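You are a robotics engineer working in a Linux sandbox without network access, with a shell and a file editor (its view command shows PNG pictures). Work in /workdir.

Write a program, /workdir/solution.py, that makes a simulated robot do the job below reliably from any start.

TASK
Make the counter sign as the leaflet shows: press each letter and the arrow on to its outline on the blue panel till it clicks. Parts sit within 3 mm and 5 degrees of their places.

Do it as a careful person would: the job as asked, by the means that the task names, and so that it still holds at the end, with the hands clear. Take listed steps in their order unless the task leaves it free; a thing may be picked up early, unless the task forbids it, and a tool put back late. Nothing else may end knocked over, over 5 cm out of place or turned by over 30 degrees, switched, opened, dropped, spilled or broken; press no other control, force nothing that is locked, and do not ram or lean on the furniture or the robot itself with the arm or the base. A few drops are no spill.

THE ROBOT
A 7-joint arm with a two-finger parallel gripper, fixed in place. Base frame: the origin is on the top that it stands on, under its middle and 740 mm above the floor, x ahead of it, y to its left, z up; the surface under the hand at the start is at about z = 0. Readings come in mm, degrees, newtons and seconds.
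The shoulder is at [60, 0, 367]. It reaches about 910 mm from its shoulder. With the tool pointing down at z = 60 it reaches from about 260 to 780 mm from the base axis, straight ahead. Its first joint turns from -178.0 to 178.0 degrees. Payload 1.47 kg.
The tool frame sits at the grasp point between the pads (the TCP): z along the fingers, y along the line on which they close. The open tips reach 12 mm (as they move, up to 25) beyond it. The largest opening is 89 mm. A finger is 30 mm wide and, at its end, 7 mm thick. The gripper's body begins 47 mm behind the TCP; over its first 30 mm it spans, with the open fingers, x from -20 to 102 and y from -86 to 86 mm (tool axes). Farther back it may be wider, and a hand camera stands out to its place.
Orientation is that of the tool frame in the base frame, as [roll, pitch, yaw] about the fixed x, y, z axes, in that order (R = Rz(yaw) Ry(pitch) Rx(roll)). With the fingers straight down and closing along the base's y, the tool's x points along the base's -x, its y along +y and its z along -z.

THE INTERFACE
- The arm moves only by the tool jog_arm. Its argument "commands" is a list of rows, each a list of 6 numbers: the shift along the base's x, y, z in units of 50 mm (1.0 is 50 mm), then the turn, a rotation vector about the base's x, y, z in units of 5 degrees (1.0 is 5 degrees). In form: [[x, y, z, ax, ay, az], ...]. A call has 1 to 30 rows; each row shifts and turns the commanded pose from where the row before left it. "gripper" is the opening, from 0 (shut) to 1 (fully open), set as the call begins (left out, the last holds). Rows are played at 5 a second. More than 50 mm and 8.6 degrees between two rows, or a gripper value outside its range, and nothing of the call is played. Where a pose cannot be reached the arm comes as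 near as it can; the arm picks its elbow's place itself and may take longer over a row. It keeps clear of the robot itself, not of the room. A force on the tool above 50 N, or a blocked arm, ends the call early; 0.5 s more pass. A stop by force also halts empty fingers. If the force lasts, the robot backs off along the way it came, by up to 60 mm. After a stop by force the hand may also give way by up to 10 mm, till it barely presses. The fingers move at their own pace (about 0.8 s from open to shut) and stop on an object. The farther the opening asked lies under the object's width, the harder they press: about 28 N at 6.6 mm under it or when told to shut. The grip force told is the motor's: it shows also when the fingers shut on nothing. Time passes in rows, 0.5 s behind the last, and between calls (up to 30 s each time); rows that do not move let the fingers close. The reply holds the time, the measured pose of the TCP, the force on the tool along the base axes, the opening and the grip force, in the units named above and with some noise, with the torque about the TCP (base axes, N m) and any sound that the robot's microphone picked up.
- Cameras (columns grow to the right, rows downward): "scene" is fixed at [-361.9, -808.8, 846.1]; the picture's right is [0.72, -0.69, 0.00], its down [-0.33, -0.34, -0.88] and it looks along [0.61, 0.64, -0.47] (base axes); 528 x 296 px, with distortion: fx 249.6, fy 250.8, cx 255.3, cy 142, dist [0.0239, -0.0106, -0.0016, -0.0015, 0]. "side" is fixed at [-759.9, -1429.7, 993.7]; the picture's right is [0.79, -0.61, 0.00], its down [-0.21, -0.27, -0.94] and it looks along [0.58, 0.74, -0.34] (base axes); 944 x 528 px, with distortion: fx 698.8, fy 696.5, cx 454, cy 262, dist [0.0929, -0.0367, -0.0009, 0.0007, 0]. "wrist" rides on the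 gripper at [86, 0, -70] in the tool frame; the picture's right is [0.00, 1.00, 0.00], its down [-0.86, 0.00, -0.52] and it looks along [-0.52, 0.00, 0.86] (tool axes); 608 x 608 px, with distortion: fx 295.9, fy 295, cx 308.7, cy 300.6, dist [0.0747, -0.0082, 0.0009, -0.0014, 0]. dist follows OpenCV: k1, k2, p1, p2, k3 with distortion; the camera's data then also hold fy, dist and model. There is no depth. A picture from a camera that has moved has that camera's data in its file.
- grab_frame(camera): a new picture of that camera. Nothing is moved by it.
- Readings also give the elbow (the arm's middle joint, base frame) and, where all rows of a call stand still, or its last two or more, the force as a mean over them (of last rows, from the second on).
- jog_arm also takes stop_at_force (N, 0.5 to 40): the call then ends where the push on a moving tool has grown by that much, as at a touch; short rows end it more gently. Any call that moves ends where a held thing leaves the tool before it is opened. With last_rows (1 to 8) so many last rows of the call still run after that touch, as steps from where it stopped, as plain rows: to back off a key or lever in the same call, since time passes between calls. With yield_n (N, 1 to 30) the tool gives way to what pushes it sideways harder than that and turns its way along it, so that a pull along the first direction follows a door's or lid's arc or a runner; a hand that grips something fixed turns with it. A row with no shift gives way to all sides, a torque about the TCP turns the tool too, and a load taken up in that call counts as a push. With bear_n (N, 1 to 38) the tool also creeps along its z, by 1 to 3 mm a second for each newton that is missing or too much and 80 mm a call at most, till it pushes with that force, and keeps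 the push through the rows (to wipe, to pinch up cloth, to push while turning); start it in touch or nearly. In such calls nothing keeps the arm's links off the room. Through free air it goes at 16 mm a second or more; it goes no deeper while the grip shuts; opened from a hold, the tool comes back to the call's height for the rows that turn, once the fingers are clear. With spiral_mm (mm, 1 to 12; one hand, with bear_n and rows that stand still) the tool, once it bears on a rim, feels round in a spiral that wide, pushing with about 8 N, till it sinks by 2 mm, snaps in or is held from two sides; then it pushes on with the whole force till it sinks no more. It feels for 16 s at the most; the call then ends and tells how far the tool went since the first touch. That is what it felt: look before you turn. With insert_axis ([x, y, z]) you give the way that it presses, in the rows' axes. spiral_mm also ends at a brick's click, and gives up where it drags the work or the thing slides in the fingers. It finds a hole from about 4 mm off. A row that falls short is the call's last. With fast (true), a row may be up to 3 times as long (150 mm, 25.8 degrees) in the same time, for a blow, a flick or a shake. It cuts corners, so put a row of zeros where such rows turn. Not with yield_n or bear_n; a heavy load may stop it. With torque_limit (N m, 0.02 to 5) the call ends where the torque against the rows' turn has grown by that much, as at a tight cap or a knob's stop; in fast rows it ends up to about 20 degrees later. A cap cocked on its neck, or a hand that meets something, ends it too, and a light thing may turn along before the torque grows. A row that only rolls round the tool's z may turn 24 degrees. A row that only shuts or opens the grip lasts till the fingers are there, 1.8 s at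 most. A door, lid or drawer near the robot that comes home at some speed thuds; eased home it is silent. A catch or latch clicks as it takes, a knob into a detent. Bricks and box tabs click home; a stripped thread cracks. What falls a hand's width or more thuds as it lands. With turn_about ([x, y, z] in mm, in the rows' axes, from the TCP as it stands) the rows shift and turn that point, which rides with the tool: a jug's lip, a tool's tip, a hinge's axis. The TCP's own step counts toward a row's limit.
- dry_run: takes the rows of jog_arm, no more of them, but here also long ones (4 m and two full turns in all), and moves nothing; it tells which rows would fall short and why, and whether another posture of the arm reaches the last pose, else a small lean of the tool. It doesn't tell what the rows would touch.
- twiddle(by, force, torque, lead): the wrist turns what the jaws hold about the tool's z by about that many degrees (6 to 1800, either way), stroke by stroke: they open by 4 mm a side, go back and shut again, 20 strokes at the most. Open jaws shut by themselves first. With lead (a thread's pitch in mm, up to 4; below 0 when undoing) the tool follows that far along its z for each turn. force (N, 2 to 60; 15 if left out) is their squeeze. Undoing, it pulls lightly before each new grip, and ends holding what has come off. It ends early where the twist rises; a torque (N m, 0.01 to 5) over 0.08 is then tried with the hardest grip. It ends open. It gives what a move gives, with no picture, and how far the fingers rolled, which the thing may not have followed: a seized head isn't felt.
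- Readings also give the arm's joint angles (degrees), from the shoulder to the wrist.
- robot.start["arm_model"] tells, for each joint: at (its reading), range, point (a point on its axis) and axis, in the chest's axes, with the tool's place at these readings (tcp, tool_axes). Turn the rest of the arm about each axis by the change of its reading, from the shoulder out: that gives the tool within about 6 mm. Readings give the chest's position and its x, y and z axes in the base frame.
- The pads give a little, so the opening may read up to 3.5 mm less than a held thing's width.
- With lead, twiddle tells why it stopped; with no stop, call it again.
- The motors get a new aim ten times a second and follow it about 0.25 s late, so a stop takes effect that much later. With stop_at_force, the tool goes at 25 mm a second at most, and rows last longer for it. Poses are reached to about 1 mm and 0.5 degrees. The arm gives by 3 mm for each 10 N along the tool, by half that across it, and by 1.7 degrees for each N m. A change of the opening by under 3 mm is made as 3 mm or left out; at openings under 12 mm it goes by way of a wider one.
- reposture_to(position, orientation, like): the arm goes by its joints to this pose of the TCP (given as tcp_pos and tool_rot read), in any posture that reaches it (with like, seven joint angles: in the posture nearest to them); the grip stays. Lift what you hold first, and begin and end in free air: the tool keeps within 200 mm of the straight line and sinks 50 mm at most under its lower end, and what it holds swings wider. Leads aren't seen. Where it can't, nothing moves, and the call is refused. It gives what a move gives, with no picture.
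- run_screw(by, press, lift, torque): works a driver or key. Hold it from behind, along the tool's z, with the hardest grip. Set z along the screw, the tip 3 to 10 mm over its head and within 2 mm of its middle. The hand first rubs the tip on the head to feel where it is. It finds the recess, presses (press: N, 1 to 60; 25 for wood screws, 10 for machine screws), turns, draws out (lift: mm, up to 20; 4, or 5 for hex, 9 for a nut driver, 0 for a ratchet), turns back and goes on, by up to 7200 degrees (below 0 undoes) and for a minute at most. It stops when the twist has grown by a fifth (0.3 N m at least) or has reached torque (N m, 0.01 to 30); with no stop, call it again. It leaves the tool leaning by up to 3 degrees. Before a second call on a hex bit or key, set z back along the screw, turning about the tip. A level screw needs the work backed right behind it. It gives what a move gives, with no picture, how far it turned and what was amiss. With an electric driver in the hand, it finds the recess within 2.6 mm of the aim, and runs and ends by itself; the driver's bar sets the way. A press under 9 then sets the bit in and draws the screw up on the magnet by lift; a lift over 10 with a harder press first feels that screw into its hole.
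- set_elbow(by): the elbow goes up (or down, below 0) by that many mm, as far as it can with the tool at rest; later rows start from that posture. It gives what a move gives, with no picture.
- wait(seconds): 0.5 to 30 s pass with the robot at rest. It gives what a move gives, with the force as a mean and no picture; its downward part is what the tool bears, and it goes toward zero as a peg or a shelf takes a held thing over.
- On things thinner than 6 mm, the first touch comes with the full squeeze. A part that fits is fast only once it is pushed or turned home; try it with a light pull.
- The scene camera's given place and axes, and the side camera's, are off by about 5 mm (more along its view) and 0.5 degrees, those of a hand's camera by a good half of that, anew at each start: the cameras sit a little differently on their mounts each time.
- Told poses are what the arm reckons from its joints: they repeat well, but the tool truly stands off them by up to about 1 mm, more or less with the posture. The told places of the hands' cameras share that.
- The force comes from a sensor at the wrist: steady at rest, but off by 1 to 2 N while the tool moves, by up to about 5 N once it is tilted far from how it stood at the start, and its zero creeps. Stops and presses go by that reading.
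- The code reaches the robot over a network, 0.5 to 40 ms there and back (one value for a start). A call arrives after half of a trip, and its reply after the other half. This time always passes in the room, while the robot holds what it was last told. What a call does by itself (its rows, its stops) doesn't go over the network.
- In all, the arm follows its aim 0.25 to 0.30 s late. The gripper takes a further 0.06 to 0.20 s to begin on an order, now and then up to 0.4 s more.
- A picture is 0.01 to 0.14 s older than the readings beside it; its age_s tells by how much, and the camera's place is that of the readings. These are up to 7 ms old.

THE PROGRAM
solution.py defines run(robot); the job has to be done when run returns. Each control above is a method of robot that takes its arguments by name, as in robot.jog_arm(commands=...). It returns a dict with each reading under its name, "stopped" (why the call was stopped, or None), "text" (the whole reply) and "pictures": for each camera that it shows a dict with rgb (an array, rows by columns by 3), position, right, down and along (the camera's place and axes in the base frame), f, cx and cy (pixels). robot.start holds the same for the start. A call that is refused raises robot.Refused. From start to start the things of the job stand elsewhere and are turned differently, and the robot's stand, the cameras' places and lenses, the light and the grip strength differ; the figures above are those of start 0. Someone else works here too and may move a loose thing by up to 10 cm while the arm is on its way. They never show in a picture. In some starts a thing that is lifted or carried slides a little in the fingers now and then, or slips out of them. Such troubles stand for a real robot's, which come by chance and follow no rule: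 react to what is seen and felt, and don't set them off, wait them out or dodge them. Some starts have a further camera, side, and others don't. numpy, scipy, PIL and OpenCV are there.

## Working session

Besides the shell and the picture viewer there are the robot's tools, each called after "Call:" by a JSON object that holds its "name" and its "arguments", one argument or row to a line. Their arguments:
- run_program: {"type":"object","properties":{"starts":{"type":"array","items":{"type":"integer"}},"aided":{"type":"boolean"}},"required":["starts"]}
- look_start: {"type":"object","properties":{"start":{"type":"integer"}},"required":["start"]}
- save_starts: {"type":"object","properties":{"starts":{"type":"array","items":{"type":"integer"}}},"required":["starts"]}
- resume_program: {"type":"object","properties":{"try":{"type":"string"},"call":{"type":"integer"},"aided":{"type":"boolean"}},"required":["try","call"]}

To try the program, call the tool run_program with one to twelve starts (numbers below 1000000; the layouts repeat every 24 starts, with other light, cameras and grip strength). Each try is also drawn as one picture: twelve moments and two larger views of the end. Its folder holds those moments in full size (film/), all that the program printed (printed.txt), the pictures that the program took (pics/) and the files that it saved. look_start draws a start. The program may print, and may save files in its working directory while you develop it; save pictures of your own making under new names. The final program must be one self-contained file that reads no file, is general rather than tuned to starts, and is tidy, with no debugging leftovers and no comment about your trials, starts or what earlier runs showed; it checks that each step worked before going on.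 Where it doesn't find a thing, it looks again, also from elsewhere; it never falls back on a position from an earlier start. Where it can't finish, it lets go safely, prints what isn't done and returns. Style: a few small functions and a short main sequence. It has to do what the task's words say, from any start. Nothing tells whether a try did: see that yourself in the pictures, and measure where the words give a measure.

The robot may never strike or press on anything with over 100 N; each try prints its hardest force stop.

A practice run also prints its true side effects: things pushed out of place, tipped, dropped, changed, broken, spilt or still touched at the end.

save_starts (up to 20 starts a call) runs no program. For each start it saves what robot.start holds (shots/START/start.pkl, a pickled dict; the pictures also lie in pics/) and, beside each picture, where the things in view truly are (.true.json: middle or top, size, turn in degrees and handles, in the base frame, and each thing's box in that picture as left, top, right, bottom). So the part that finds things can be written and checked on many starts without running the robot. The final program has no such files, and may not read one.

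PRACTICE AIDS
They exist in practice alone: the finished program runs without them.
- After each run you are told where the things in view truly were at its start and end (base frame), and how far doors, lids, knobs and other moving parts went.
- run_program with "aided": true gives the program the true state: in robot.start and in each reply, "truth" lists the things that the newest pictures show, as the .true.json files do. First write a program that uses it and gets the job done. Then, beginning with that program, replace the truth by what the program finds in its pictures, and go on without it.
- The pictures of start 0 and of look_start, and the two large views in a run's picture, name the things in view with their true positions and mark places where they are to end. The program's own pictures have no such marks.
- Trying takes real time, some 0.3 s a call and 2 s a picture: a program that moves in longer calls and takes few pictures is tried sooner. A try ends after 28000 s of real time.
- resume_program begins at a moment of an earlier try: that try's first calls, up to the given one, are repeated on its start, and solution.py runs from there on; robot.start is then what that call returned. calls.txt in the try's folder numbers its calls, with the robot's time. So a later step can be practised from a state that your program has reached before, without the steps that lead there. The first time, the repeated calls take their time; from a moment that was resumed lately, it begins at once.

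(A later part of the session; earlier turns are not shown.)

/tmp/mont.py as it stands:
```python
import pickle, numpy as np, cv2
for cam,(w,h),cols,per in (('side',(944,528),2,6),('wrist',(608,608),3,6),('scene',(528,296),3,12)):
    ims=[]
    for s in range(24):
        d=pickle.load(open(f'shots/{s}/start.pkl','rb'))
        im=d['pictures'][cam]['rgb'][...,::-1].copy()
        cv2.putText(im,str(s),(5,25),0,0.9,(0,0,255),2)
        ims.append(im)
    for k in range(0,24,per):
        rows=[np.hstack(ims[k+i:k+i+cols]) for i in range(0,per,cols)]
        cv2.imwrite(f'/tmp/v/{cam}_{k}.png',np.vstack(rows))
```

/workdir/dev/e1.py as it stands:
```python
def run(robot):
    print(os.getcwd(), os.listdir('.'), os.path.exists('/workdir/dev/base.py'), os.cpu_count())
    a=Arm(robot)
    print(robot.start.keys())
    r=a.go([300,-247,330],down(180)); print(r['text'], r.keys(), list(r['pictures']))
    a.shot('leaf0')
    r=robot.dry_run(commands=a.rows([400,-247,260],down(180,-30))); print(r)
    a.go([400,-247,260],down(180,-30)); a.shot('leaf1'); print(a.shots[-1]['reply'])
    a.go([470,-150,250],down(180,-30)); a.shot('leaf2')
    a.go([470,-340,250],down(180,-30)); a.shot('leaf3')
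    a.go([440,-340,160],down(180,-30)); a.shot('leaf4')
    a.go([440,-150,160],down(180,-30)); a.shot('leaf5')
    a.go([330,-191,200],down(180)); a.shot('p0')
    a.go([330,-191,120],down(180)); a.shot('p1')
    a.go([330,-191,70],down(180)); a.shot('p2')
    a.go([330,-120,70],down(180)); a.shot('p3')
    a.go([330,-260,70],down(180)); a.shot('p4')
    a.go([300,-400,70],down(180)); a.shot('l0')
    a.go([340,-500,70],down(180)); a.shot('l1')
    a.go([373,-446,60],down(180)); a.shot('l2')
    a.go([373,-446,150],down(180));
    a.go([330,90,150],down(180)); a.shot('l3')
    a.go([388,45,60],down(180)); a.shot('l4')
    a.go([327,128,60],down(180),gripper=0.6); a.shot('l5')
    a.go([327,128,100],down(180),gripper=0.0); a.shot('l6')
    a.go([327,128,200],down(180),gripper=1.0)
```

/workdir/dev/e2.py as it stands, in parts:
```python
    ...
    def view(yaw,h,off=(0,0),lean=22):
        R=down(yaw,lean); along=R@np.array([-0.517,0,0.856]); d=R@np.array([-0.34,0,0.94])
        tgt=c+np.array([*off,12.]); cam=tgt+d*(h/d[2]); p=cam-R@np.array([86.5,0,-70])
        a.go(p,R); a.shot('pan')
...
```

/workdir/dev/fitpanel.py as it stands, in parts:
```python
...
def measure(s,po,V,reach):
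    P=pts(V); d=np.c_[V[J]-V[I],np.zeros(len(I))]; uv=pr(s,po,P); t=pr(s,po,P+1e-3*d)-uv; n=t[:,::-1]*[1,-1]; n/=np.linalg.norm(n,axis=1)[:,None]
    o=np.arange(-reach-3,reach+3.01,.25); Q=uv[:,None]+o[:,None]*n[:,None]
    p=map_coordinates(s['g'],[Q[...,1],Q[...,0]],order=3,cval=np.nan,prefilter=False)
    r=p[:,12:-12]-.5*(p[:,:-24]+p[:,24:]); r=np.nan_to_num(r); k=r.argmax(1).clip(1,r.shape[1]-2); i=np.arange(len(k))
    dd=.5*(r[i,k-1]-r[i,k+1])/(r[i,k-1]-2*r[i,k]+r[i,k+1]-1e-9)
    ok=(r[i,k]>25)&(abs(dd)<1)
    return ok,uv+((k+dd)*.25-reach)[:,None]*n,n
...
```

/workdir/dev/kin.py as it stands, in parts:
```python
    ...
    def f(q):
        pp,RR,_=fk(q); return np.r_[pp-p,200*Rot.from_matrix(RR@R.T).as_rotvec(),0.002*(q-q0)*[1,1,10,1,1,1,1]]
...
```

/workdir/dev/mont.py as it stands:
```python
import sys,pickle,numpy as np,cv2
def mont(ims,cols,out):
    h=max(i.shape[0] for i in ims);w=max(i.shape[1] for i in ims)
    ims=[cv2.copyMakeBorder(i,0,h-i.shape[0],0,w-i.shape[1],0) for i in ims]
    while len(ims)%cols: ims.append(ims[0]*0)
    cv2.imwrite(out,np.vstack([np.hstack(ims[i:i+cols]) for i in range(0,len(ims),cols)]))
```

```bash
cd /workdir; mkdir -p parts; cat > parts/a_geom.py <<'E'
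"""Assemble the PAY HERE counter sign: find each part, set it on its studs and press it home."""
from dataclasses import dataclass
from functools import lru_cache
from itertools import product

import cv2
import numpy as np
from scipy import ndimage
from scipy.optimize import least_squares
from scipy.spatial.transform import Rotation

# ---------------------------------------------------------------- poses (4 x 4; mm and degrees)


def pose(rotation=np.eye(3), position=(0, 0, 0)):
    matrix = np.eye(4)
    matrix[:3, :3], matrix[:3, 3] = rotation, position
    return matrix


def shift(x=0.0, y=0.0, z=0.0):
    return pose(position=(x, y, z))


def spin(x=0.0, y=0.0, z=0.0):
    return pose(Rotation.from_rotvec([x, y, z], degrees=True).as_matrix())


def twist(six):
    return shift(*six[:3]) @ spin(*six[3:])


def untwist(matrix):
    return np.r_[matrix[:3, 3], Rotation.from_matrix(matrix[:3, :3]).as_rotvec(degrees=True)]


def inverse(matrix):
    return pose(matrix[:3, :3].T, -matrix[:3, :3].T @ matrix[:3, 3])


def carry(matrix, points):
    return np.asarray(points) @ matrix[:3, :3].T + matrix[:3, 3]


def gap(first, second):
    """Distance and angle between two poses."""
    six = untwist(inverse(first) @ second)
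    return np.linalg.norm(six[:3]), np.linalg.norm(six[3:])


def heading(matrix):
    return np.degrees(np.arctan2(matrix[1, 0] - matrix[0, 1], matrix[0, 0] + matrix[1, 1]))


def tilt(matrix):
    return np.degrees(np.arccos(np.clip(matrix[2, 2], -1, 1)))


def levelled(matrix, z):
    return shift(*matrix[:2, 3], z) @ spin(z=heading(matrix))


def wrap(degrees):
    return (degrees + 180) % 360 - 180


def unit(vectors):
    return vectors / (np.linalg.norm(vectors, axis=-1, keepdims=True) + 1e-12)


def grid(*axes):
    return np.stack(np.meshgrid(*axes, indexing="ij"), -1).reshape(-1, len(axes)).astype(float)

E
cat > parts/b_shapes.py <<'E'

# ---------------------------------------------------------------- the kit


def arc(x, y, radius, first, last, count):
    angles = np.radians(np.linspace(first, last, count))
    return list(zip(x + radius * np.cos(angles), y + radius * np.sin(angles)))


# Rims run counter-clockwise and holes clockwise, about the middle of each part.
SHAPES = {
    "P": [[(-21, -26), (-9, -26), (-9, -8), *arc(4, 9, 17, -90, 90, 11), (-21, 26)],
          [(-9, 3.5), (-9, 14.5), *arc(4, 9, 5.5, 90, -90, 6)]],
    "A": [[(-24, -26), (-11, -26), (-7.8, -16), (7.8, -16), (11, -26), (24, -26), (7, 26), (-7, 26)],
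          [(-4.7, -6), (0, 9.5), (4.7, -6)]],
    "Y": [[(-6.2, -26), (6.2, -26), (6.2, -4), (23, 26), (8.5, 26), (0, 9), (-8.5, 26), (-23, 26), (-6.2, -4)]],
    "arrow": [[(-23.5, -8), (-0.5, -8), (-0.5, -23), (23.5, 0), (-0.5, 23), (-0.5, 8), (-23.5, 8)]],
    "H": [[(-21, -26), (-9, -26), (-9, -5.5), (9, -5.5), (9, -26), (21, -26), (21, 26), (9, 26), (9, 5.5),
           (-9, 5.5), (-9, 26), (-21, 26)]],
    "E": [[(-19, -26), (19, -26), (19, -14), (-7, -14), (-7, -5.5), (15, -5.5), (15, 5.5), (-7, 5.5), (-7, 14),
           (19, 14), (19, 26), (-19, 26)]],
    "R": [[(-22, -26), (-10, -26), (-10, -8), (-2, -8), (8, -26), (22, -26), *arc(3, 9, 17, -61, 90, 10), (-22, 26)],
          [(-10, 3.5), (-10, 14.5), *arc(3, 9, 5.5, 90, -90, 6)]],
}
# The leaflet's steps in their order: part, and its place on the panel.
STEPS = [("P", -96, 40), ("A", -32, 40), ("Y", 32, 40), ("arrow", 96, 40),
         ("H", -96, -40), ("E", -32, -40), ("R", 32, -40), ("E", 96, -40)]
HALF = 8.0                  # half of a part's thickness
PANEL_TOP, STUD, BOARD_TOP = 12.0, 6.0, 9.0
PANEL_HALF = np.array([145.0, 95.0])
BORDER = [(-139.5, -89.5), (139.5, -89.5), (139.5, 89.5), (-139.5, 89.5)]
OUTLINE_INSET = 0.85


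def along_loops(loops, spacing, margin):
    """Points along polygon sides, clear of the corners, and their outward normals."""
    points, normals = [], []
    for loop in map(np.array, loops):
        for first, second in zip(loop, np.roll(loop, -1, 0)):
            length = np.linalg.norm(second - first)
            count = max(1, int((length - 2 * margin) / spacing + 1))
            for part in (np.linspace(margin, length - margin, count) / length if count > 1 else [0.5]):
                points.append([*(first + part * (second - first)), 0])
                normals.append([(second - first)[1] / length, (first - second)[0] / length, 0])
    return np.array(points), np.array(normals)


@lru_cache(None)
def depth_map(name):
    """Signed distance into a part's face, at 4 cells a millimetre."""
    face = np.zeros((641, 641), np.uint8)
    cv2.fillPoly(face, [np.int32(np.array(loop) * 64 + 5120) for loop in SHAPES[name]], 1, shift=4)
    return (ndimage.distance_transform_edt(face) - ndimage.distance_transform_edt(1 - face)) / 4


def depth_in(name, points):
    cells = np.clip(np.rint(points[..., :2] * 4).astype(int) + 320, 0, 640)
    return depth_map(name)[cells[..., 1], cells[..., 0]]


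@lru_cache(None)
def prism_edges(name):
    """Points on a part's top, bottom and upright edges: place, direction and the normals of both sides."""
    points, normals = along_loops(SHAPES[name], 1.5, 1.2)
    tangents = np.cross([0, 0, 1], normals)
    rows = [np.c_[points + (0, 0, z), tangents, normals, normals] for z in (HALF, -HALF)]
    for loop in SHAPES[name]:
        sides = along_loops([loop], 1e3, 0)[1]
        for corner, before, after in zip(loop, np.roll(sides, 1, 0), sides):
            rows.append([[*corner, z, 0, 0, 1, *before, *after] for z in np.linspace(-6, 6, 7)])
    return np.split(np.vstack(rows), 4, axis=1)


def seen_edges(name, eye):
    """The edges of a part that an eye sees: place, direction, outward normal, and which lie against the background."""
    points, tangents, before, after = prism_edges(name)
    rays, normals = eye - points, unit(before + after)
    contour = (np.sum(rays * before, 1) > 0) != (np.sum(rays * after, 1) > 0)
    heights = np.linspace(-HALF, HALF, 17) - points[:, 2:]
    path = (points + 0.9 * normals)[:, None] + heights[..., None] * (rays / rays[:, 2:])[:, None]
    inside = depth_in(name, path) > 0
    keep = ~(inside & (heights > 0)).any(1) & (contour | (tangents[:, 2] == 0))
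    return points[keep], tangents[keep], normals[keep], ~inside.any(1)[keep]


@lru_cache(None)
def printed_lines(step):
    """Points and normals of the outline printed for a step, or of the panel's border for None."""
    if step is None:
        return along_loops([BORDER], 2.5, 8)
    name, x, y = STEPS[step]
    points, normals = along_loops(SHAPES[name], 2.5, 2.5)
    return points - OUTLINE_INSET * normals + (x, y, 0), normals


def seat(step):
    """Where a step's part sits, in the frame of the panel's face."""
    return shift(*STEPS[step][1:], HALF)

E
cat > parts/c_vision.py <<'E'

# ---------------------------------------------------------------- seeing


class View:
    """A picture with its camera; `mount` corrects the camera's told place."""

    def __init__(self, picture, mount=np.eye(4)):
        axes = np.array([picture["right"], picture["down"], picture["along"]]).T
        self.told = pose(Rotation.from_matrix(axes).as_matrix(), picture["position"])
        self.eye = self.told @ mount
        self.focal = np.array([picture["f"], picture.get("fy", picture["f"])])
        self.centre = np.array([picture["cx"], picture["cy"]])
        self.dist = picture.get("dist", np.zeros(5))
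        self.rgb = cv2.GaussianBlur(np.float32(picture["rgb"]), (0, 0), 0.7)
        red, green, blue = cv2.split(self.rgb)
        low, high = self.rgb.min(2), self.rgb.max(2)
        self.white = low - 0.7 * (high - low)
        self.yellow = np.minimum(red, green) - 1.3 * blue
        self.ink = (2 * red + green) / 3

    def channel(self, name):
        return self.yellow if name == "arrow" else self.white

    def pixels(self, points):
        local = carry(inverse(self.eye), points)
        x, y = np.moveaxis(np.clip(local[..., :2] / np.maximum(local[..., 2:], 1e-3), -1.6, 1.6), -1, 0)
        k1, k2, p1, p2, k3 = self.dist
        r2 = x * x + y * y
        gain = 1 + r2 * (k1 + r2 * (k2 + r2 * k3))
        bent = np.stack([x * gain + 2 * p1 * x * y + p2 * (r2 + 2 * x * x),
                         y * gain + 2 * p2 * x * y + p1 * (r2 + 2 * y * y)], -1)
        return bent * self.focal + self.centre

    def read(self, image, pixels, outside=np.nan):
        pixels = np.float32(pixels)
        return cv2.remap(image, pixels[..., 0], pixels[..., 1], cv2.INTER_LINEAR, borderValue=(outside,) * 3)

    def flatten(self, image, plane, half, cell):
        """The image as it lies on a plane's square of 2 * half; rows run along its y and columns along its x."""
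        y, x = np.mgrid[-half:half + 0.1:cell, -half:half + 0.1:cell]
        return self.read(image, self.pixels(carry(plane, np.stack([x, y, 0 * x], -1))))

    def across(self, place, points, tangents, normals):
        """Pixels of a thing's edge points, and the outward direction across each edge."""
        pixels = self.pixels(carry(place, points))
        ways = unit(self.pixels(carry(place, points + 0.1 * tangents)) - pixels)[:, ::-1] * (1, -1)
        outward = self.pixels(carry(place, points + 0.1 * normals)) - pixels
        return pixels, ways * np.sign(np.sum(ways * outward, 1, keepdims=True))

    def profiles(self, image, pixels, ways, reach):
        """The image across each edge, two samples a pixel."""
        offsets = np.arange(-2 * reach, 2 * reach + 1) / 2
        return self.read(image, pixels[:, None] + offsets[:, None] * ways[:, None])


def peaks(responses, floor):
    """Offset in pixels of each row's best peak, near ones preferred, and how far to trust it."""
    responses = np.nan_to_num(responses)
    left, middle, right = responses[:, :-2], responses[:, 1:-1], responses[:, 2:]
    offsets = (np.arange(middle.shape[1]) - middle.shape[1] // 2) / 2
    merit = np.sqrt(np.abs(middle)) * ((middle > left) & (middle >= right) & (middle > 0))
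    best = (merit / (1 + (offsets / offsets[-1]) ** 2)).argmax(1)
    left, middle, right, merit = (array[np.arange(len(best)), best] for array in (left, middle, right, merit))
    fine = np.clip(0.25 * (left - right) / np.minimum(left - 2 * middle + right, -1e-6), -0.5, 0.5)
    return offsets[best] + fine, np.clip(merit ** 2 / floor - 0.5, 0, 1)


def part_edges(view, name, place, reach):
    """Where the picture shows a part's edges: points, pixels, directions, offsets, trust and outward sign."""
    points, tangents, normals, free = seen_edges(name, carry(inverse(place), view.eye[:3, 3]))
    pixels, ways = view.across(place, points, tangents, normals)
    colour = view.profiles(view.channel(name), pixels, ways, reach + 1)
    light = view.profiles(view.ink, pixels, ways, reach + 1)
    fall, crease = colour[:, :-2] - colour[:, 2:], light[:, :-2] - light[:, 2:]
    offsets, trust = peaks(np.where(free[:, None], fall, np.maximum(crease, -0.5 * crease)), np.where(free, 6, 4))
    return points, pixels, ways, offsets, trust, free * 1.0


def panel_lines(view, steps, place, reach):
    """Where the picture shows the border and the outlines of these steps, in the form of part_edges."""
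    points, normals = map(np.vstack, zip(*map(printed_lines, [None, *steps])))
    pixels, ways = view.across(place, points, np.cross([0, 0, 1], normals), normals)
    ink = view.profiles(view.ink, pixels, ways, reach + 4)
    left, middle, right = ink[:, :-14], ink[:, 7:-7], ink[:, 14:]
    ridge = np.where(middle > np.maximum(left, right) - 3, middle - (left + right) / 2, 0)
    offsets, trust = peaks(ridge, 10)
    shown = np.isfinite(ink).all(1)
    return tuple(array[shown] for array in (points, pixels, ways, offsets, trust, 0 * trust))


def align(view, measure, place, slack, reaches):
    """Draw a pose on to measured edges, within `slack` (mm, degrees) of where it begins; also gives the match."""
    first, swell = place, 0.0
    stiffness = np.diag(1 / np.r_[slack, 0.3] ** 2)
    nudges = [twist(0.01 * row) for row in np.eye(6)]
    for reach in reaches:
        points, pixels, ways, offsets, trust, outward = measure(place, reach)
        if trust.sum() < 20:
            return place, 0.0
        slopes = [np.sum((view.pixels(carry(place @ nudge, points)) - pixels) * ways, 1) / 0.01 for nudge in nudges]
        slopes, moved = np.column_stack([*slopes, outward]), np.r_[untwist(inverse(first) @ place), swell]
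        offsets, step = offsets - swell * outward, np.zeros(7)
        for spread in (0.6 * reach, 0.3 * reach, 0.2 * reach):
            weights = trust / (1 + ((offsets - slopes @ step) / spread) ** 2) ** 2 / reach ** 2
            step = np.linalg.solve((slopes.T * weights) @ slopes + stiffness,
                                   (slopes.T * weights) @ offsets - stiffness @ moved)
        place, swell = place @ twist(step[:6]), swell + step[6]
    hits = trust * np.exp(-((offsets - slopes @ step) / 0.8) ** 2)
    return place, hits.mean()


def fit_part(view, name, guess, slack=(8, 8, 5, 12, 12, 15)):
    scale = view.focal[0] / np.linalg.norm(guess[:3, 3] - view.eye[:3, 3])
    wide = max(3, round(3 * scale))
    reaches = [wide, wide, max(3, wide // 2), 3, 2, 2, 2]
    return align(view, lambda place, reach: part_edges(view, name, place, reach), guess, slack, reaches)


def fit_panel(view, steps, guess, slack=(10, 10, 3, 0.5, 0.5, 5)):
    return align(view, lambda place, reach: panel_lines(view, steps, place, reach), guess, slack, [9, 6, 4, 3, 2, 2])


def sketch(name, rotation):
    """A part as seen along z from above, at 1 mm a pixel: its face 1, its sides a half."""
    canvas = np.zeros((160, 160), np.uint8)
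    faces = []
    for loop in SHAPES[name]:
        top, foot = (np.int32((np.c_[loop, np.full(len(loop), z)] @ rotation[:2].T) * 32 + 1272) for z in (HALF, -HALF))
        for side in np.stack([top, np.roll(top, 1, 0), np.roll(foot, 1, 0), foot], 1):
            cv2.fillConvexPoly(canvas, side, 128, shift=4)
        faces.append(top)
    cv2.fillPoly(canvas, faces, 255, shift=4)
    return cv2.resize(canvas, (80, 80), interpolation=cv2.INTER_AREA).astype(np.float32) / 255


def match_part(view, name, point, rotations, radius, keep=4):
    """The best poses of a part within `radius` of a point, out of these rotations: (pose, match), best first."""
    back = unit(view.eye[:3, 3] - point)
    across = unit(np.cross(view.eye[:3, 1], -back))
    screen = pose(np.column_stack([across, np.cross(back, across), back]), point)
    patch = cv2.GaussianBlur(view.flatten(view.channel(name), screen, radius + 39.5, 1), (0, 0), 1.0)
    slope = np.nan_to_num(np.gradient(patch))
    slope /= np.hypot(*slope) + 4
    rims = -np.float32(np.gradient(slope[0], axis=0) + np.gradient(slope[1], axis=1))
    found = []
    for rotation in rotations:
        drawn = sketch(name, screen[:3, :3].T @ rotation)
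        _, best, _, (x, y) = cv2.minMaxLoc(cv2.matchTemplate(rims, drawn, cv2.TM_CCORR))
        found.append((best / np.hypot(*np.gradient(drawn)).sum(), rotation, x - radius, y - radius))
    found.sort(key=lambda entry: -entry[0])
    fits = []
    for _, rotation, x, y in found[:keep]:
        ray = carry(screen, [x, y, 0]) - view.eye[:3, 3]
        fits.append(fit_part(view, name, pose(rotation, view.eye[:3, 3] + ray * (point[2] - view.eye[2, 3]) / ray[2])))
    return sorted(fits, key=lambda fit: -fit[1])


LYING = [spin(z=yaw)[:3, :3] for yaw in range(0, 360, 8)]
LEANING = [(spin(z=way) @ spin(19) @ spin(z=yaw))[:3, :3] for way in range(0, 360, 60) for yaw in range(0, 360, 10)]

E
cat > dev/lib.py <<'E'
import glob,pickle,sys,time,json
for _f in sorted(glob.glob('/workdir/parts/*.py')): exec(compile(open(_f).read(),_f,'exec'))
sys.path.insert(0,'/workdir/dev')
from mont import mont
np.set_printoptions(suppress=True,precision=2,linewidth=200)
def tname(t): return 'arrow' if t['name']=='sign arrow' else t['name'][-1].upper() if t['name'].startswith('letter ') else None
def overlay(view,name,T,size=300,txt='',half=None):
    pts,pix,ways,off,tr,fr=part_edges(view,name,T,2)
    c=view.pixels(T[:3,3]); h=half or 45*view.focal[0]/np.linalg.norm(T[:3,3]-view.eye[:3,3])*1.1; k=size/2/h
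    im=cv2.warpAffine(np.uint8(view.rgb[...,::-1]),np.array([[k,0,size/2-k*c[0]],[0,k,size/2-k*c[1]]]),(size,size),flags=cv2.INTER_CUBIC)
    for p,o,t in zip(pix,off,tr):
        cv2.circle(im,tuple(np.int32((p-c)*k+size/2+.5)),1,(0,200,0) if t>.3 and abs(o)<.8 else (0,0,255),-1)
    cv2.putText(im,txt,(2,12),0,.4,(255,255,0),1); return im
E
cat > /tmp/t1.py <<'E'
exec(open('/workdir/dev/lib.py').read())
S=pickle.load(open('runs/004_start0/shots.pkl','rb'))[11:]+pickle.load(open('runs/005_start1/shots.pkl','rb'))[1:3]
ims=[]
for s in S:
    v=View(s['pic'])
    for t in s['truth']:
        n=tname(t)
        if not n: continue
        c=np.array(t['centre']); uv=v.pixels(c)
        if not(50<uv[0]<560 and 40<uv[1]<350): continue
        t0=time.time(); f=match_part(v,n,c,LYING+LEANING,10); T,m=f[0]
        print(s['tag'],n,'m',np.round([x[1] for x in f],2),'d',T[:3,3]-c,'yaw %.1f'%wrap(heading(T)-t['yaw']),'tilt %.1f/%d'%(tilt(T),t['tilt']),'%.2fs'%(time.time()-t0))
        ims.append(overlay(v,n,T,260,f"{s['tag']} {m:.2f}"))
mont(ims,6,'/tmp/v/a.png')
E
python3 /tmp/t1.py
```

```text
l0 arrow m [0.84 0.83 0.5  0.35] d [ 0.12  5.5  -0.12] yaw 0.5 tilt 1.0/0 0.28s
l0 E m [0.74 0.74 0.5  0.39] d [-0.48  4.2   0.93] yaw 0.1 tilt 0.0/0 0.27s
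l1 arrow m [0.35 0.31 0.25 0.25] d [-1.88  6.29 -1.  ] yaw 3.4 tilt 5.8/0 0.22s
l1 R m [0.91 0.91 0.91 0.9 ] d [-0.64  4.41  1.36] yaw 0.2 tilt 0.7/0 0.29s
l2 Y m [0.83 0.82 0.47 0.33] d [-0.37  5.17 -0.11] yaw 0.2 tilt 0.4/0 0.25s
l2 arrow m [0.77 0.54 0.42 0.39] d [-1.59  5.29  0.81] yaw 0.0 tilt 0.6/0 0.22s
l2 R m [0.8  0.8  0.71 0.3 ] d [0.07 4.69 1.6 ] yaw 0.3 tilt 0.4/0 0.24s
l3 P m [0.88 0.88 0.81 0.8 ] d [-1.2   3.84  1.01] yaw -0.1 tilt 4.1/0 0.26s
l3 A m [0.93 0.93 0.93 0.93] d [-1.31  5.46  1.25] yaw -1.8 tilt 21.7/22 0.26s
l3 H m [0.91 0.91 0.91 0.91] d [-1.65  4.33 -0.03] yaw 1.1 tilt 16.8/17 0.26s
l3 E m [0.88 0.88 0.55 0.49] d [-1.48  4.99 -0.55] yaw 0.0 tilt 0.5/0 0.23s
l4 A m [0.85 0.85 0.31 0.3 ] d [-1.27  5.6   0.99] yaw -1.7 tilt 21.9/22 0.24s
l4 E m [0.58 0.33 0.26 0.19] d [-2.09  5.08  0.31] yaw 0.1 tilt 0.3/0 0.24s
l5 P m [0.75 0.74 0.45 0.44] d [-0.94  4.17  0.8 ] yaw 0.1 tilt 0.8/0 0.24s
l5 H m [0.7  0.7  0.56 0.56] d [-0.85  4.55  0.4 ] yaw 0.9 tilt 16.8/17 0.24s
l5 E m [0.84 0.84 0.84 0.84] d [-1.04  5.03  0.25] yaw -0.1 tilt 0.6/0 0.22s
l6 P m [0.87 0.79 0.57 0.57] d [-1.14  3.89  0.6 ] yaw 0.0 tilt 1.9/0 0.24s
l6 H m [0.85 0.84 0.84 0.84] d [-1.04  4.31  0.52] yaw -178.9 tilt 16.8/17 0.24s
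l6 E m [0.84 0.84 0.84 0.84] d [-1.45  5.17  0.79] yaw 0.3 tilt 1.9/0 0.23s
in1 Y m [0.9  0.83 0.82 0.8 ] d [ 5.54  4.59 -0.25] yaw 0.5 tilt 0.7/0 0.22s
in1 arrow m [0.89 0.89 0.89 0.88] d [6.17 4.48 3.07] yaw -0.3 tilt 1.5/0 0.22s
in1 R m [0.88 0.88 0.88 0.61] d [5.75 4.7  0.7 ] yaw 0.8 tilt 0.8/0 0.25s
in1 E m [0.78 0.76 0.64 0.58] d [ 5.56  5.34 -0.16] yaw 0.7 tilt 1.1/0 0.25s
in2 Y m [0.87 0.87 0.86 0.85] d [ 2.25  7.61 -0.74] yaw 0.3 tilt 0.1/0 0.24s
in2 arrow m [0.74 0.72 0.71 0.71] d [0.53 7.39 2.52] yaw 1.1 tilt 16.9/0 0.22s
in2 R m [0.88 0.88 0.88 0.88] d [ 2.05  7.51 -0.49] yaw 0.6 tilt 1.3/0 0.25s
in2 E m [0.89 0.77 0.76 0.67] d [ 2.54  7.64 -0.19] yaw 0.7 tilt 1.2/0 0.24s
```

View /tmp/v/a.png

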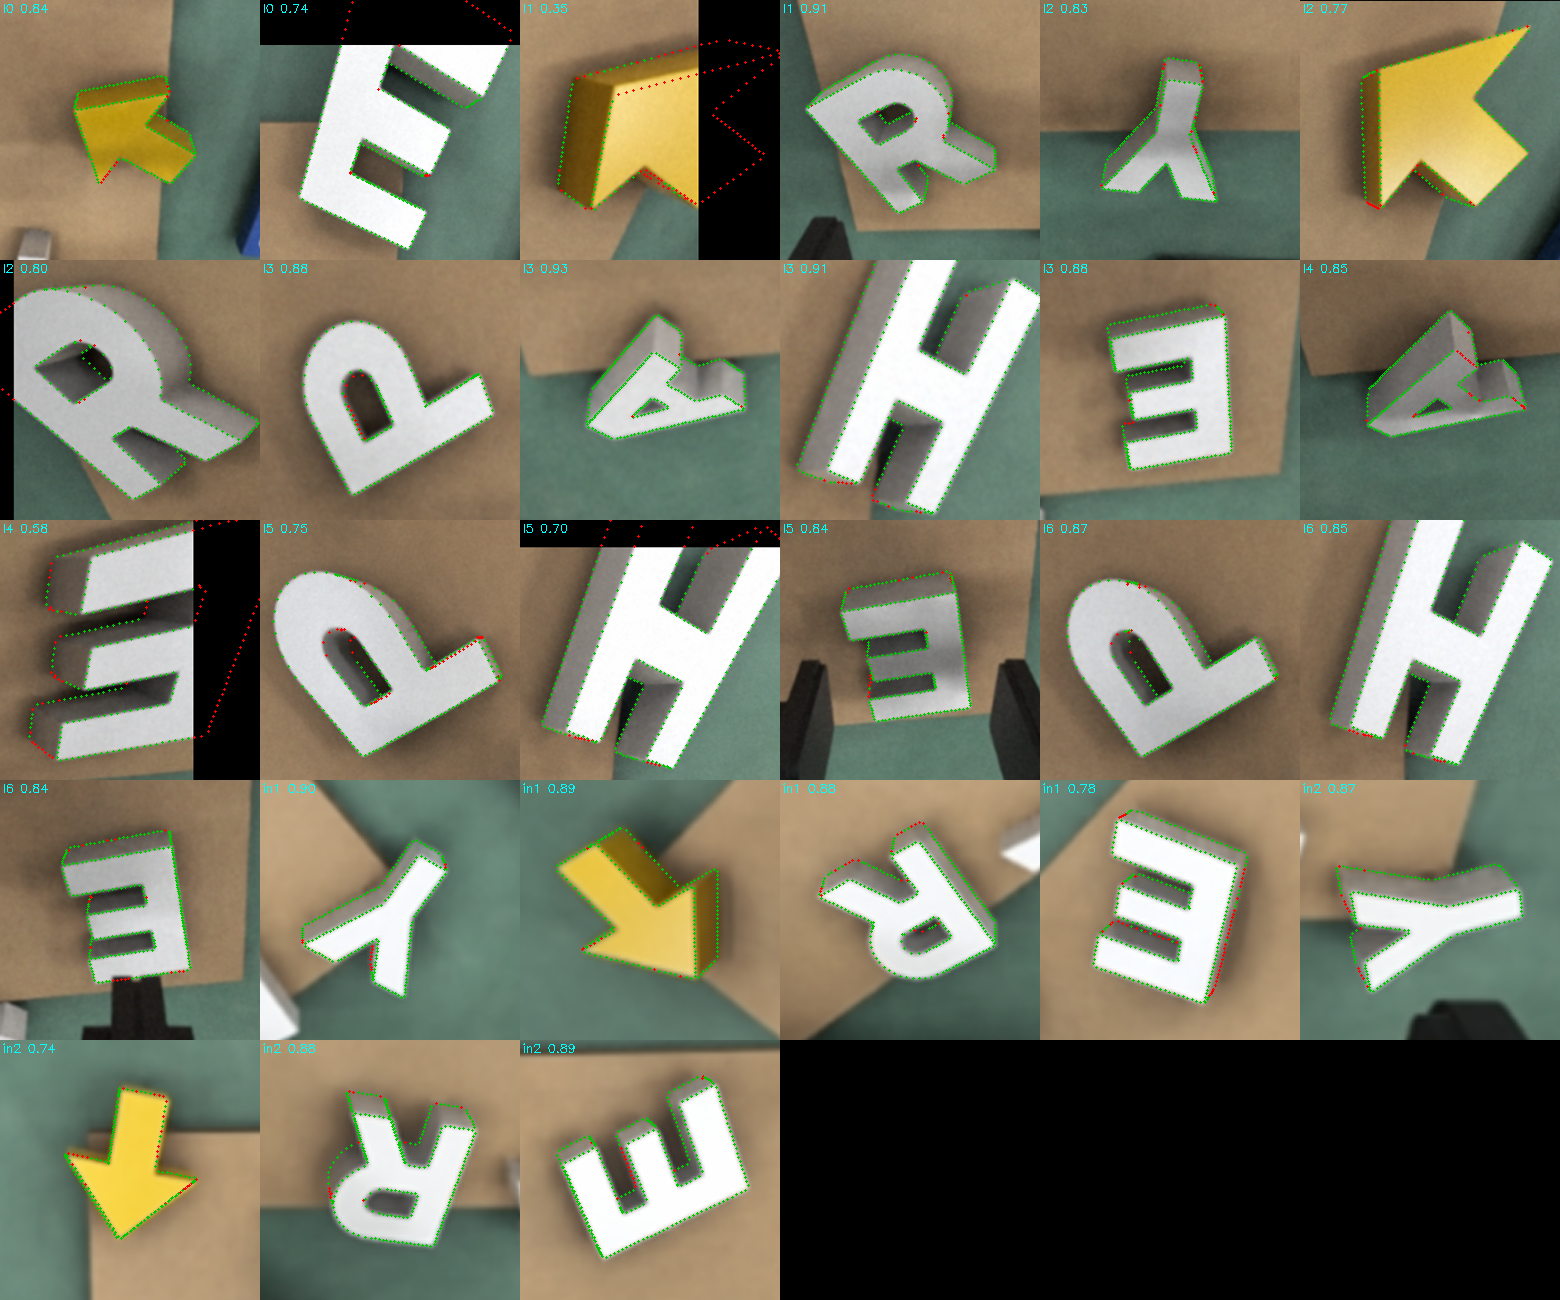

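```bash
cd /workdir; cat > /tmp/t2.py <<'E'
exec(open('/workdir/dev/lib.py').read())
S=pickle.load(open('runs/005_start1/shots.pkl','rb'))
S0=pickle.load(open('runs/004_start0/shots.pkl','rb'))
def gridded(v,plane,half,cell,step):
    im=np.uint8(np.nan_to_num(v.flatten(v.rgb,plane,half,cell))[...,::-1]).copy()
    im=np.uint8(255*(im/255.)**0.6)
    for k in np.arange(-(half//step)*step,half+1,step):
        p=int(round((k+half)/cell)); col=(0,0,255) if k==0 else (0,255,255)
        for q in range(0,im.shape[0],6): im[min(p,im.shape[0]-1),q]=col; im[q,min(p,im.shape[0]-1)]=col
    return im
ims=[]
m=shift(0,0,0)
ims.append(gridded(View(S[1]['pic']),shift(0,0,100),300,1,50))
ims.append(gridded(View(S[3]['pic']),shift(0,0,100),300,1,50))
# leaflet face: foot line at front, leaning back
L=shift(576,-247,0)@spin(z=-93)
ims.append(gridded(View(S0[1]['pic'],shift(-4.5,0,0)),L@shift(0,-96.5,0)@spin(63.2)@shift(0,150,0),300,1,50))
for i in (24,20,17):
    s=S[i]; T=pose(s['R'],s['p']); v=View(s['pic'],shift(-5,0,0)); print(s['tag'])
    ims.append(gridded(v,T@shift(15,0,0)@pose(np.array([[0,0,-1],[1,0,0],[0,-1,0]])),75,.25,10))
mont(ims,3,'/tmp/v/a.png')
E
python3 /tmp/t2.py
```

```text
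g0.00
g0.58
g1.00
```

View /tmp/v/a.png

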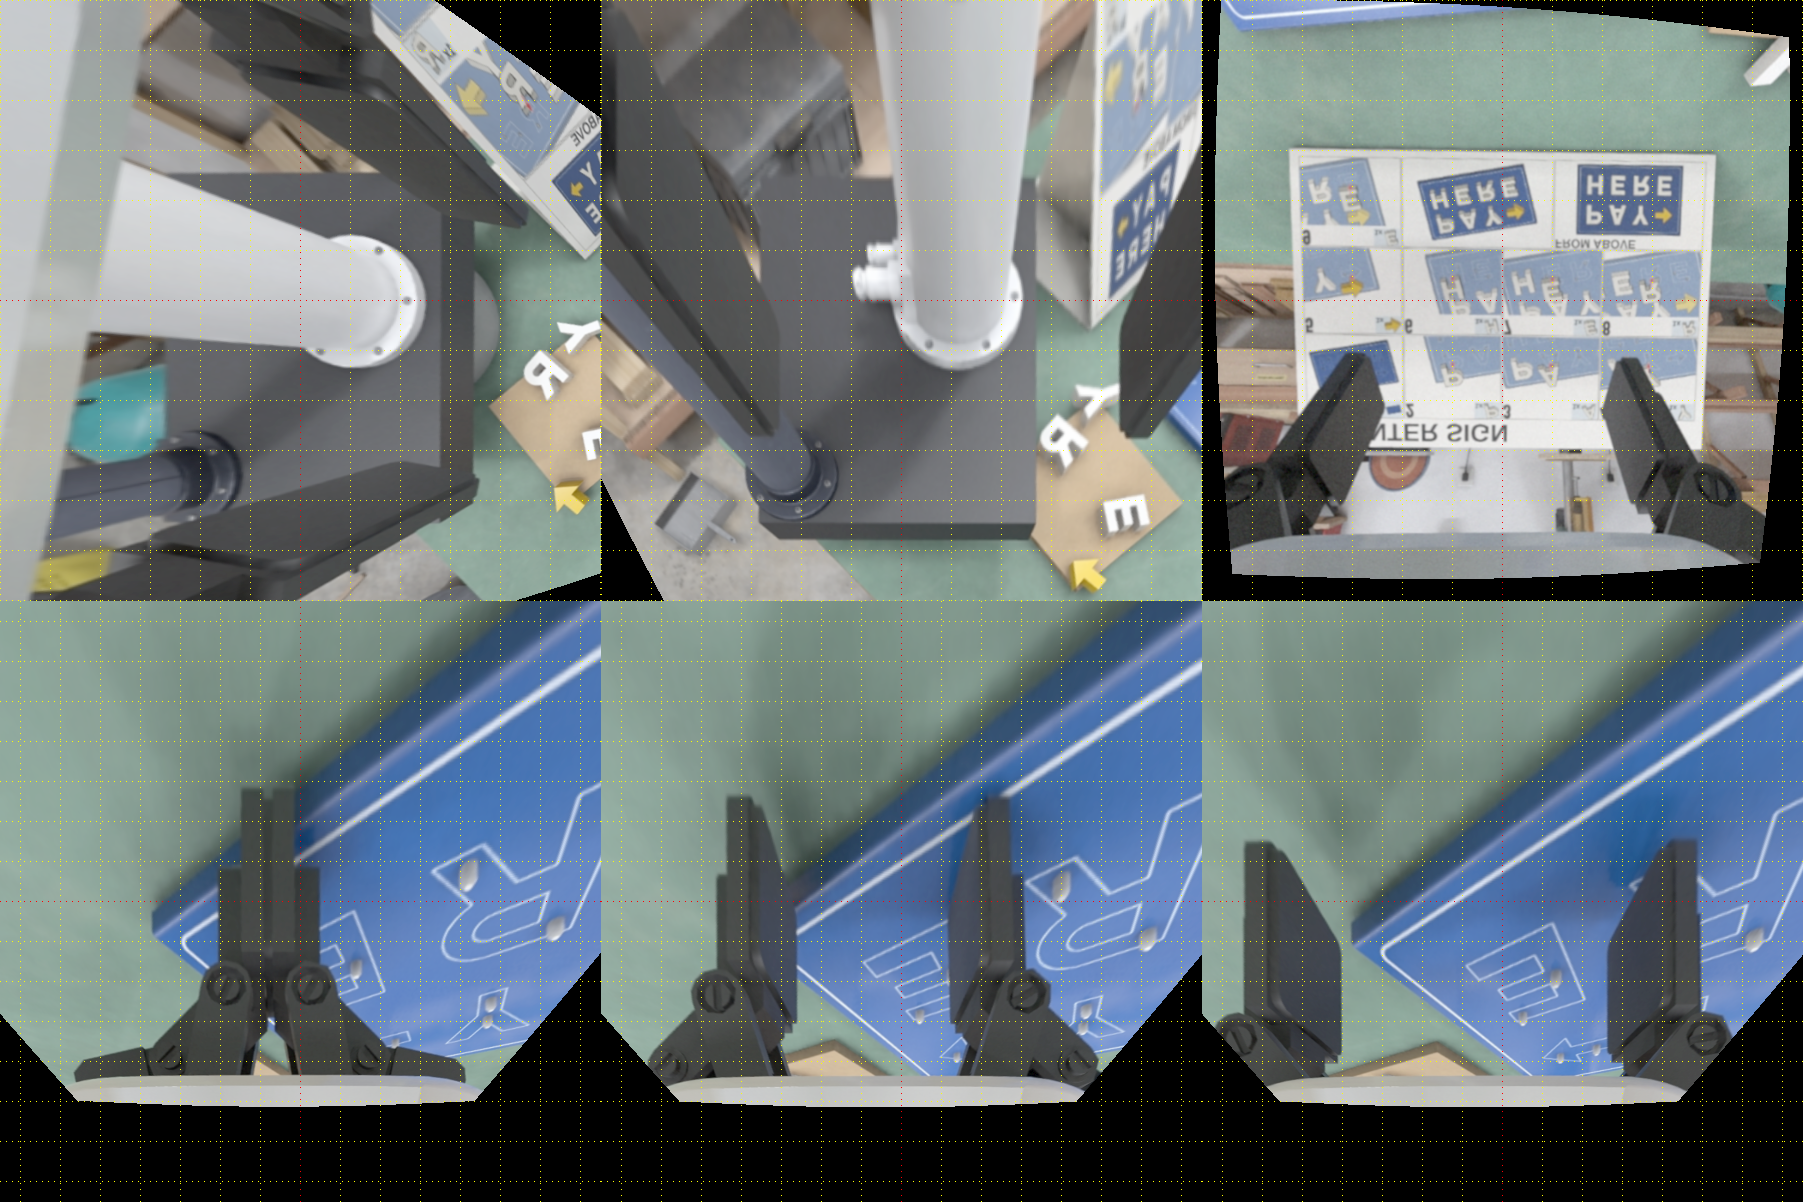

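```bash
cd /workdir; cat > parts/e_arm.py <<'E'

# ---------------------------------------------------------------- the arm

SHOULDER = np.array([60.0, 0.0, 367.0])
UPPER_ARM, FOREARM, WRIST_OFFSET, HAND_LENGTH = 297.7, 351.2, 76.0, 247.0
FLIP = spin(180)            # turns an upright frame into one with the fingers down
OPEN = 88.9
CAMERA = np.array([86.0, 0.0, -70.0])
LOOSE_TOP = 40.0            # nothing that lies about is higher


class Trouble(Exception):
    """A step did not work out; the message says which."""


def tip_length(width):
    """How far the fingertips reach beyond the TCP at an opening."""
    return np.interp(width, [0, 13, 27, 40, 51, 59, 71, 89], [24.8, 25.2, 25, 24, 22.7, 21.1, 18.4, 12.3])


def finger_points(width):
    tips = grid(np.linspace(-15, 15, 9), [0, 3.3, 6.5], [0, -6, -13, -20])
    backs = grid(np.linspace(-15, 15, 5), [0, 12.5], [-20, -32, -45])
    finger = np.vstack([tips, backs, grid([-18, 0, 18], [20], [-45])]) + (0, width / 2, tip_length(width))
    return np.vstack([finger, finger * (1, -1, 1)])


BODY = np.vstack([grid([-22, 0, 22], np.linspace(-86, 86, 7), [-47, -77]),
                  grid([-40, 0, 40], np.linspace(-60, 60, 5), [-85, -120, -160]),
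                  grid([50, 75, 102], [-45, 0, 45], [-47, -75, -105])])


def azimuth(point):
    return np.degrees(np.arctan2(point[1], point[0] - SHOULDER[0]))


def tool_pose(point, roll=0.0, lean=0.0):
    """Fingers down at a point, leaning outward by `lean`; at roll 0 the camera is on the far side."""
    return shift(*point) @ spin(z=azimuth(point)) @ spin(y=-lean) @ spin(z=roll) @ FLIP


def attitude(tool):
    """A tool's lean (a rotation vector) and roll, seen from the shoulder."""
    upright = spin(z=-azimuth(tool[:3, 3])) @ tool @ FLIP
    roll = heading(upright)
    return untwist(upright @ spin(z=-roll))[3:], roll


def limbs(tool):
    """Wrist and elbow for a tool pose with the elbow up, and the wrist's distance from the shoulder."""
    flange = carry(tool, [0, 0, -HAND_LENGTH])
    outward = unit((flange - SHOULDER) * (1, 1, 0))
    wrist = flange - WRIST_OFFSET * unit(outward - tool[:3, 2] * (outward @ tool[:3, 2]))
    span = np.linalg.norm(wrist - SHOULDER)
    line, foot = (wrist - SHOULDER) / span, (span ** 2 + UPPER_ARM ** 2 - FOREARM ** 2) / (2 * span)
    rise = np.sqrt(max(UPPER_ARM ** 2 - foot ** 2, 0)) * unit(np.array([0, 0, 1]) - line * line[2])
    return wrist, SHOULDER + foot * line + rise, span


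def plain_posture(tool):
    """Rough joint angles for a tool pose with the elbow straight above."""
    wrist, elbow, _ = limbs(tool)
    outward = spin(z=azimuth(tool[:3, 3]))[:3, 0]
    upper, fore, hand = (np.degrees(np.arctan2(link @ outward, link[2]))
                         for link in (elbow - SHOULDER, wrist - elbow, tool[:3, 2]))
    upper, fore = upper - 10.2, fore % 360 + 12.8
    return np.array([azimuth(tool[:3, 3]), upper, 0, fore - upper, 0, hand % 360 - fore, -attitude(tool)[1]])


def strain(tool):
    """How awkward a pose is for the arm; infinite where it is out of reach."""
    span, (lean, roll) = limbs(tool)[2], attitude(tool)
    if not 135 < span < 646 or abs(roll) > 168:
        return np.inf
    return (np.linalg.norm(lean) / 20) ** 2 + (roll / 130) ** 4 + (max(span - 600, 190 - span, 0) / 40) ** 2


def box_distance(points, low, high):
    beyond = np.maximum(np.subtract(low, points), np.subtract(points, high))
    return np.linalg.norm(np.maximum(beyond, 0), axis=1) + np.minimum(beyond.max(1), 0)


def leaflet_distance(points, leaflet):
    """The leaflet is a wedge whose printed face looks along its -y."""
    x, y, z = carry(inverse(leaflet), points).T
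    return np.maximum.reduce([np.abs(x) - 210, z - 265, y - 97, -97 - y, 0.451 * z - 0.893 * (y + 97)])


def stand_distance(points):
    column = np.hypot(*(points - SHOULDER)[:, :2].T) - 66
    return np.minimum(box_distance(points, (-135, -125, 68), (135, 225, 100)), column)


def clearance(tool, width, leaflet):
    """Spare room, beyond the safety margins, between the arm and the leaflet or the robot's stand."""
    hand = carry(tool, np.vstack([finger_points(width)[::3], BODY]))
    room = stand_distance(hand).min() - 5
    if leaflet is not None:
        wrist, elbow, _ = limbs(tool)
        flange = carry(tool, [0, 0, -HAND_LENGTH])
        arm = np.vstack([np.linspace(carry(tool, [0, 0, -130]), flange, 4), np.linspace(flange, wrist, 3),
                         np.linspace(wrist, elbow, 6)])
        room = min(room, leaflet_distance(hand, leaflet).min() - 20, leaflet_distance(arm, leaflet).min() - 70)
    return room


def lowest(tool, width):
    return carry(tool, np.vstack([finger_points(width), BODY]))[:, 2].min()


def sweep(first, last, curved=False):
    """Poses from one to another, a row apart, rolling the way that the wrist can; straight or round the shoulder."""
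    ends = []
    for tool in (first, last):
        x, y, z = tool[:3, 3]
        place = (azimuth((x, y)), np.hypot(x - SHOULDER[0], y)) if curved else (x, y)
        ends.append(np.hstack([place, z, *attitude(tool)]))
    for count in (1, 2, 3, 4, 6, 8, 10, 13, 16, 20, 25, 30, 40, 60):
        poses = []
        for a, b, z, *lean, roll in np.linspace(*ends, count + 1):
            point = carry(spin(z=a), [b, 0, z]) + (SHOULDER[0], 0, 0) if curved else (a, b, z)
            poses.append(shift(*point) @ spin(z=azimuth(point)) @ spin(*lean) @ spin(z=roll) @ FLIP)
        if np.all(np.max([gap(*pair) for pair in zip(poses, poses[1:])], 0) < (45, 8)):
            break
    return poses[1:]


def route(first, last, width, leaflet):
    """The lowest way between two poses that is clear of everything, or None."""
    least = min(0, clearance(first, width, leaflet) - 2, clearance(last, width, leaflet) - 2)
    floor = min(LOOSE_TOP + 5, lowest(first, width) - 1, lowest(last, width) - 1)
    for height, curved in product((0, 110, 170, 240, 320), (False, True)):
        raised = [shift(z=max(0, height - tool[2, 3])) @ tool for tool in (first, last)]
        across = sweep(*raised, curved)
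        if height and limbs(raised[1])[2] > 640:
            across = [tool for tool in across if limbs(tool)[2] <= 640] or [raised[0]]
        up = sweep(first, raised[0]) if height > first[2, 3] else []
        poses = up + across + (sweep(across[-1], last) if height > last[2, 3] else [])
        if all(limbs(tool)[2] < 648 and clearance(tool, width, leaflet) >= least and lowest(tool, width) >= floor
               for tool in poses):
            return poses
    return None


class Arm:
    """The robot, moved by poses."""

    def __init__(self, robot):
        self.robot, self.mount, self.opening = robot, np.eye(4), OPEN
        self.note(robot.start)

    def note(self, reply):
        self.tool = pose(Rotation.from_euler("xyz", reply["tool_rot"], degrees=True).as_matrix(), reply["tcp_pos"])
        self.width, self.force = reply["gripper_width"], np.array(reply["force"])
        self.joints = np.array(reply["joint angles"])
        return reply

    def rows(self, poses):
        return [[*((last - first)[:3, 3] / 50), *(untwist(last @ inverse(first))[3:] / 5)]
                for first, last in zip([self.tool, *poses], poses)]

    def play(self, poses, **options):
        """Move through poses; the reply of the last call made."""
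        rows = self.rows(poses)
        for begin in range(0, len(rows), 30):
            reply = self.note(self.robot.jog_arm(commands=rows[begin:begin + 30], **options))
            if reply["stopped"]:
                break
        return reply

    def line(self, goal, step=40.0, **options):
        """Move straight to a near pose."""
        six = untwist(inverse(self.tool) @ goal)
        count = int(max(np.linalg.norm(six[:3]) / step, np.linalg.norm(six[3:]) / 7)) + 1
        return self.play([self.tool @ twist(six * (k + 1) / count) for k in range(count)], **options)

    def grip(self, width):
        self.opening = float(np.clip(width, 0, OPEN))
        return self.note(self.robot.jog_arm(commands=[[0] * 6], gripper=self.opening / OPEN))

    def reposture(self, tool):
        """Go to a pose in free air by the joints, ending with the elbow straight above."""
        angles = Rotation.from_matrix(tool[:3, :3]).as_euler("xyz", degrees=True)
        self.note(self.robot.reposture_to(position=tool[:3, 3].tolist(), orientation=angles.tolist(),
                                          like=plain_posture(tool).tolist()))

    def look(self):
        return View(self.robot.grab_frame(camera="wrist")["pictures"]["wrist"], self.mount)

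E
cat > dev/hook.py <<'E'

import pickle, time, os
np.set_printoptions(suppress=True,precision=2,linewidth=220)
class Spy:
    """development only: logs calls and keeps pictures with the truth"""
    def __init__(s,robot): s._r=robot; s.start=robot.start; s.Refused=robot.Refused; s.last=robot.start; s.n=0; s.f=open('shots.pkl','wb'); s.t0=time.time()
    def __getattr__(s,name):
        fn=getattr(s._r,name)
        def call(**k):
            s.n+=1
            r=fn(**k)
            if name=='grab_frame':
                pickle.dump(dict(n=s.n,pic=r['pictures'][k['camera']],truth=r.get('truth'),reply={a:b for a,b in s.last.items() if a not in('pictures','truth')}),s.f); s.f.flush()
                print(f'  [{s.n}] grab')
            elif name=='dry_run': print(f'  [{s.n}] dry {r["text"][:200]}')
            else:
                s.last=r; o={a:(b if a!='commands' else len(b)) for a,b in k.items() if a not in('like','orientation','position')}
                extra=[l for l in r['text'].split('\n') if not l.startswith(('t:','tcp_pos','tool_rot','force:','moment','gripper_','joint','elbow','chest'))]
                print(f"  [{s.n}] {name[:4]} {o} t={r['t']} p={r['tcp_pos']} r={r['tool_rot']} F={r['force']} w={r['gripper_width']}/{r['gripper_force']} q={[round(x) for x in r['joint angles']]} {' | '.join(extra)}")
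            return r
        return call
E
cat > dev/e3.py <<'E'
def run(robot):
    robot=Spy(robot); arm=Arm(robot)
    arm.line(shift(z=380-arm.tool[2,3])@arm.tool)
    az=(-70,-25,25,70) if azimuth(arm.tool[:3,3])<0 else (70,25,-25,-70)
    for i,a in enumerate(az):
        T=tool_pose(carry(spin(z=a),[440,0,380])+(60,0,0),0,12)
        if i==0: print(plain_posture(T)); arm.reposture(T)
        else: arm.play(route(arm.tool,T,OPEN,None))
        arm.look()
    print('real',time.time()-robot.t0)
E
cat parts/*.py dev/hook.py dev/e3.py > solution.py
```

```text
(no output)
```

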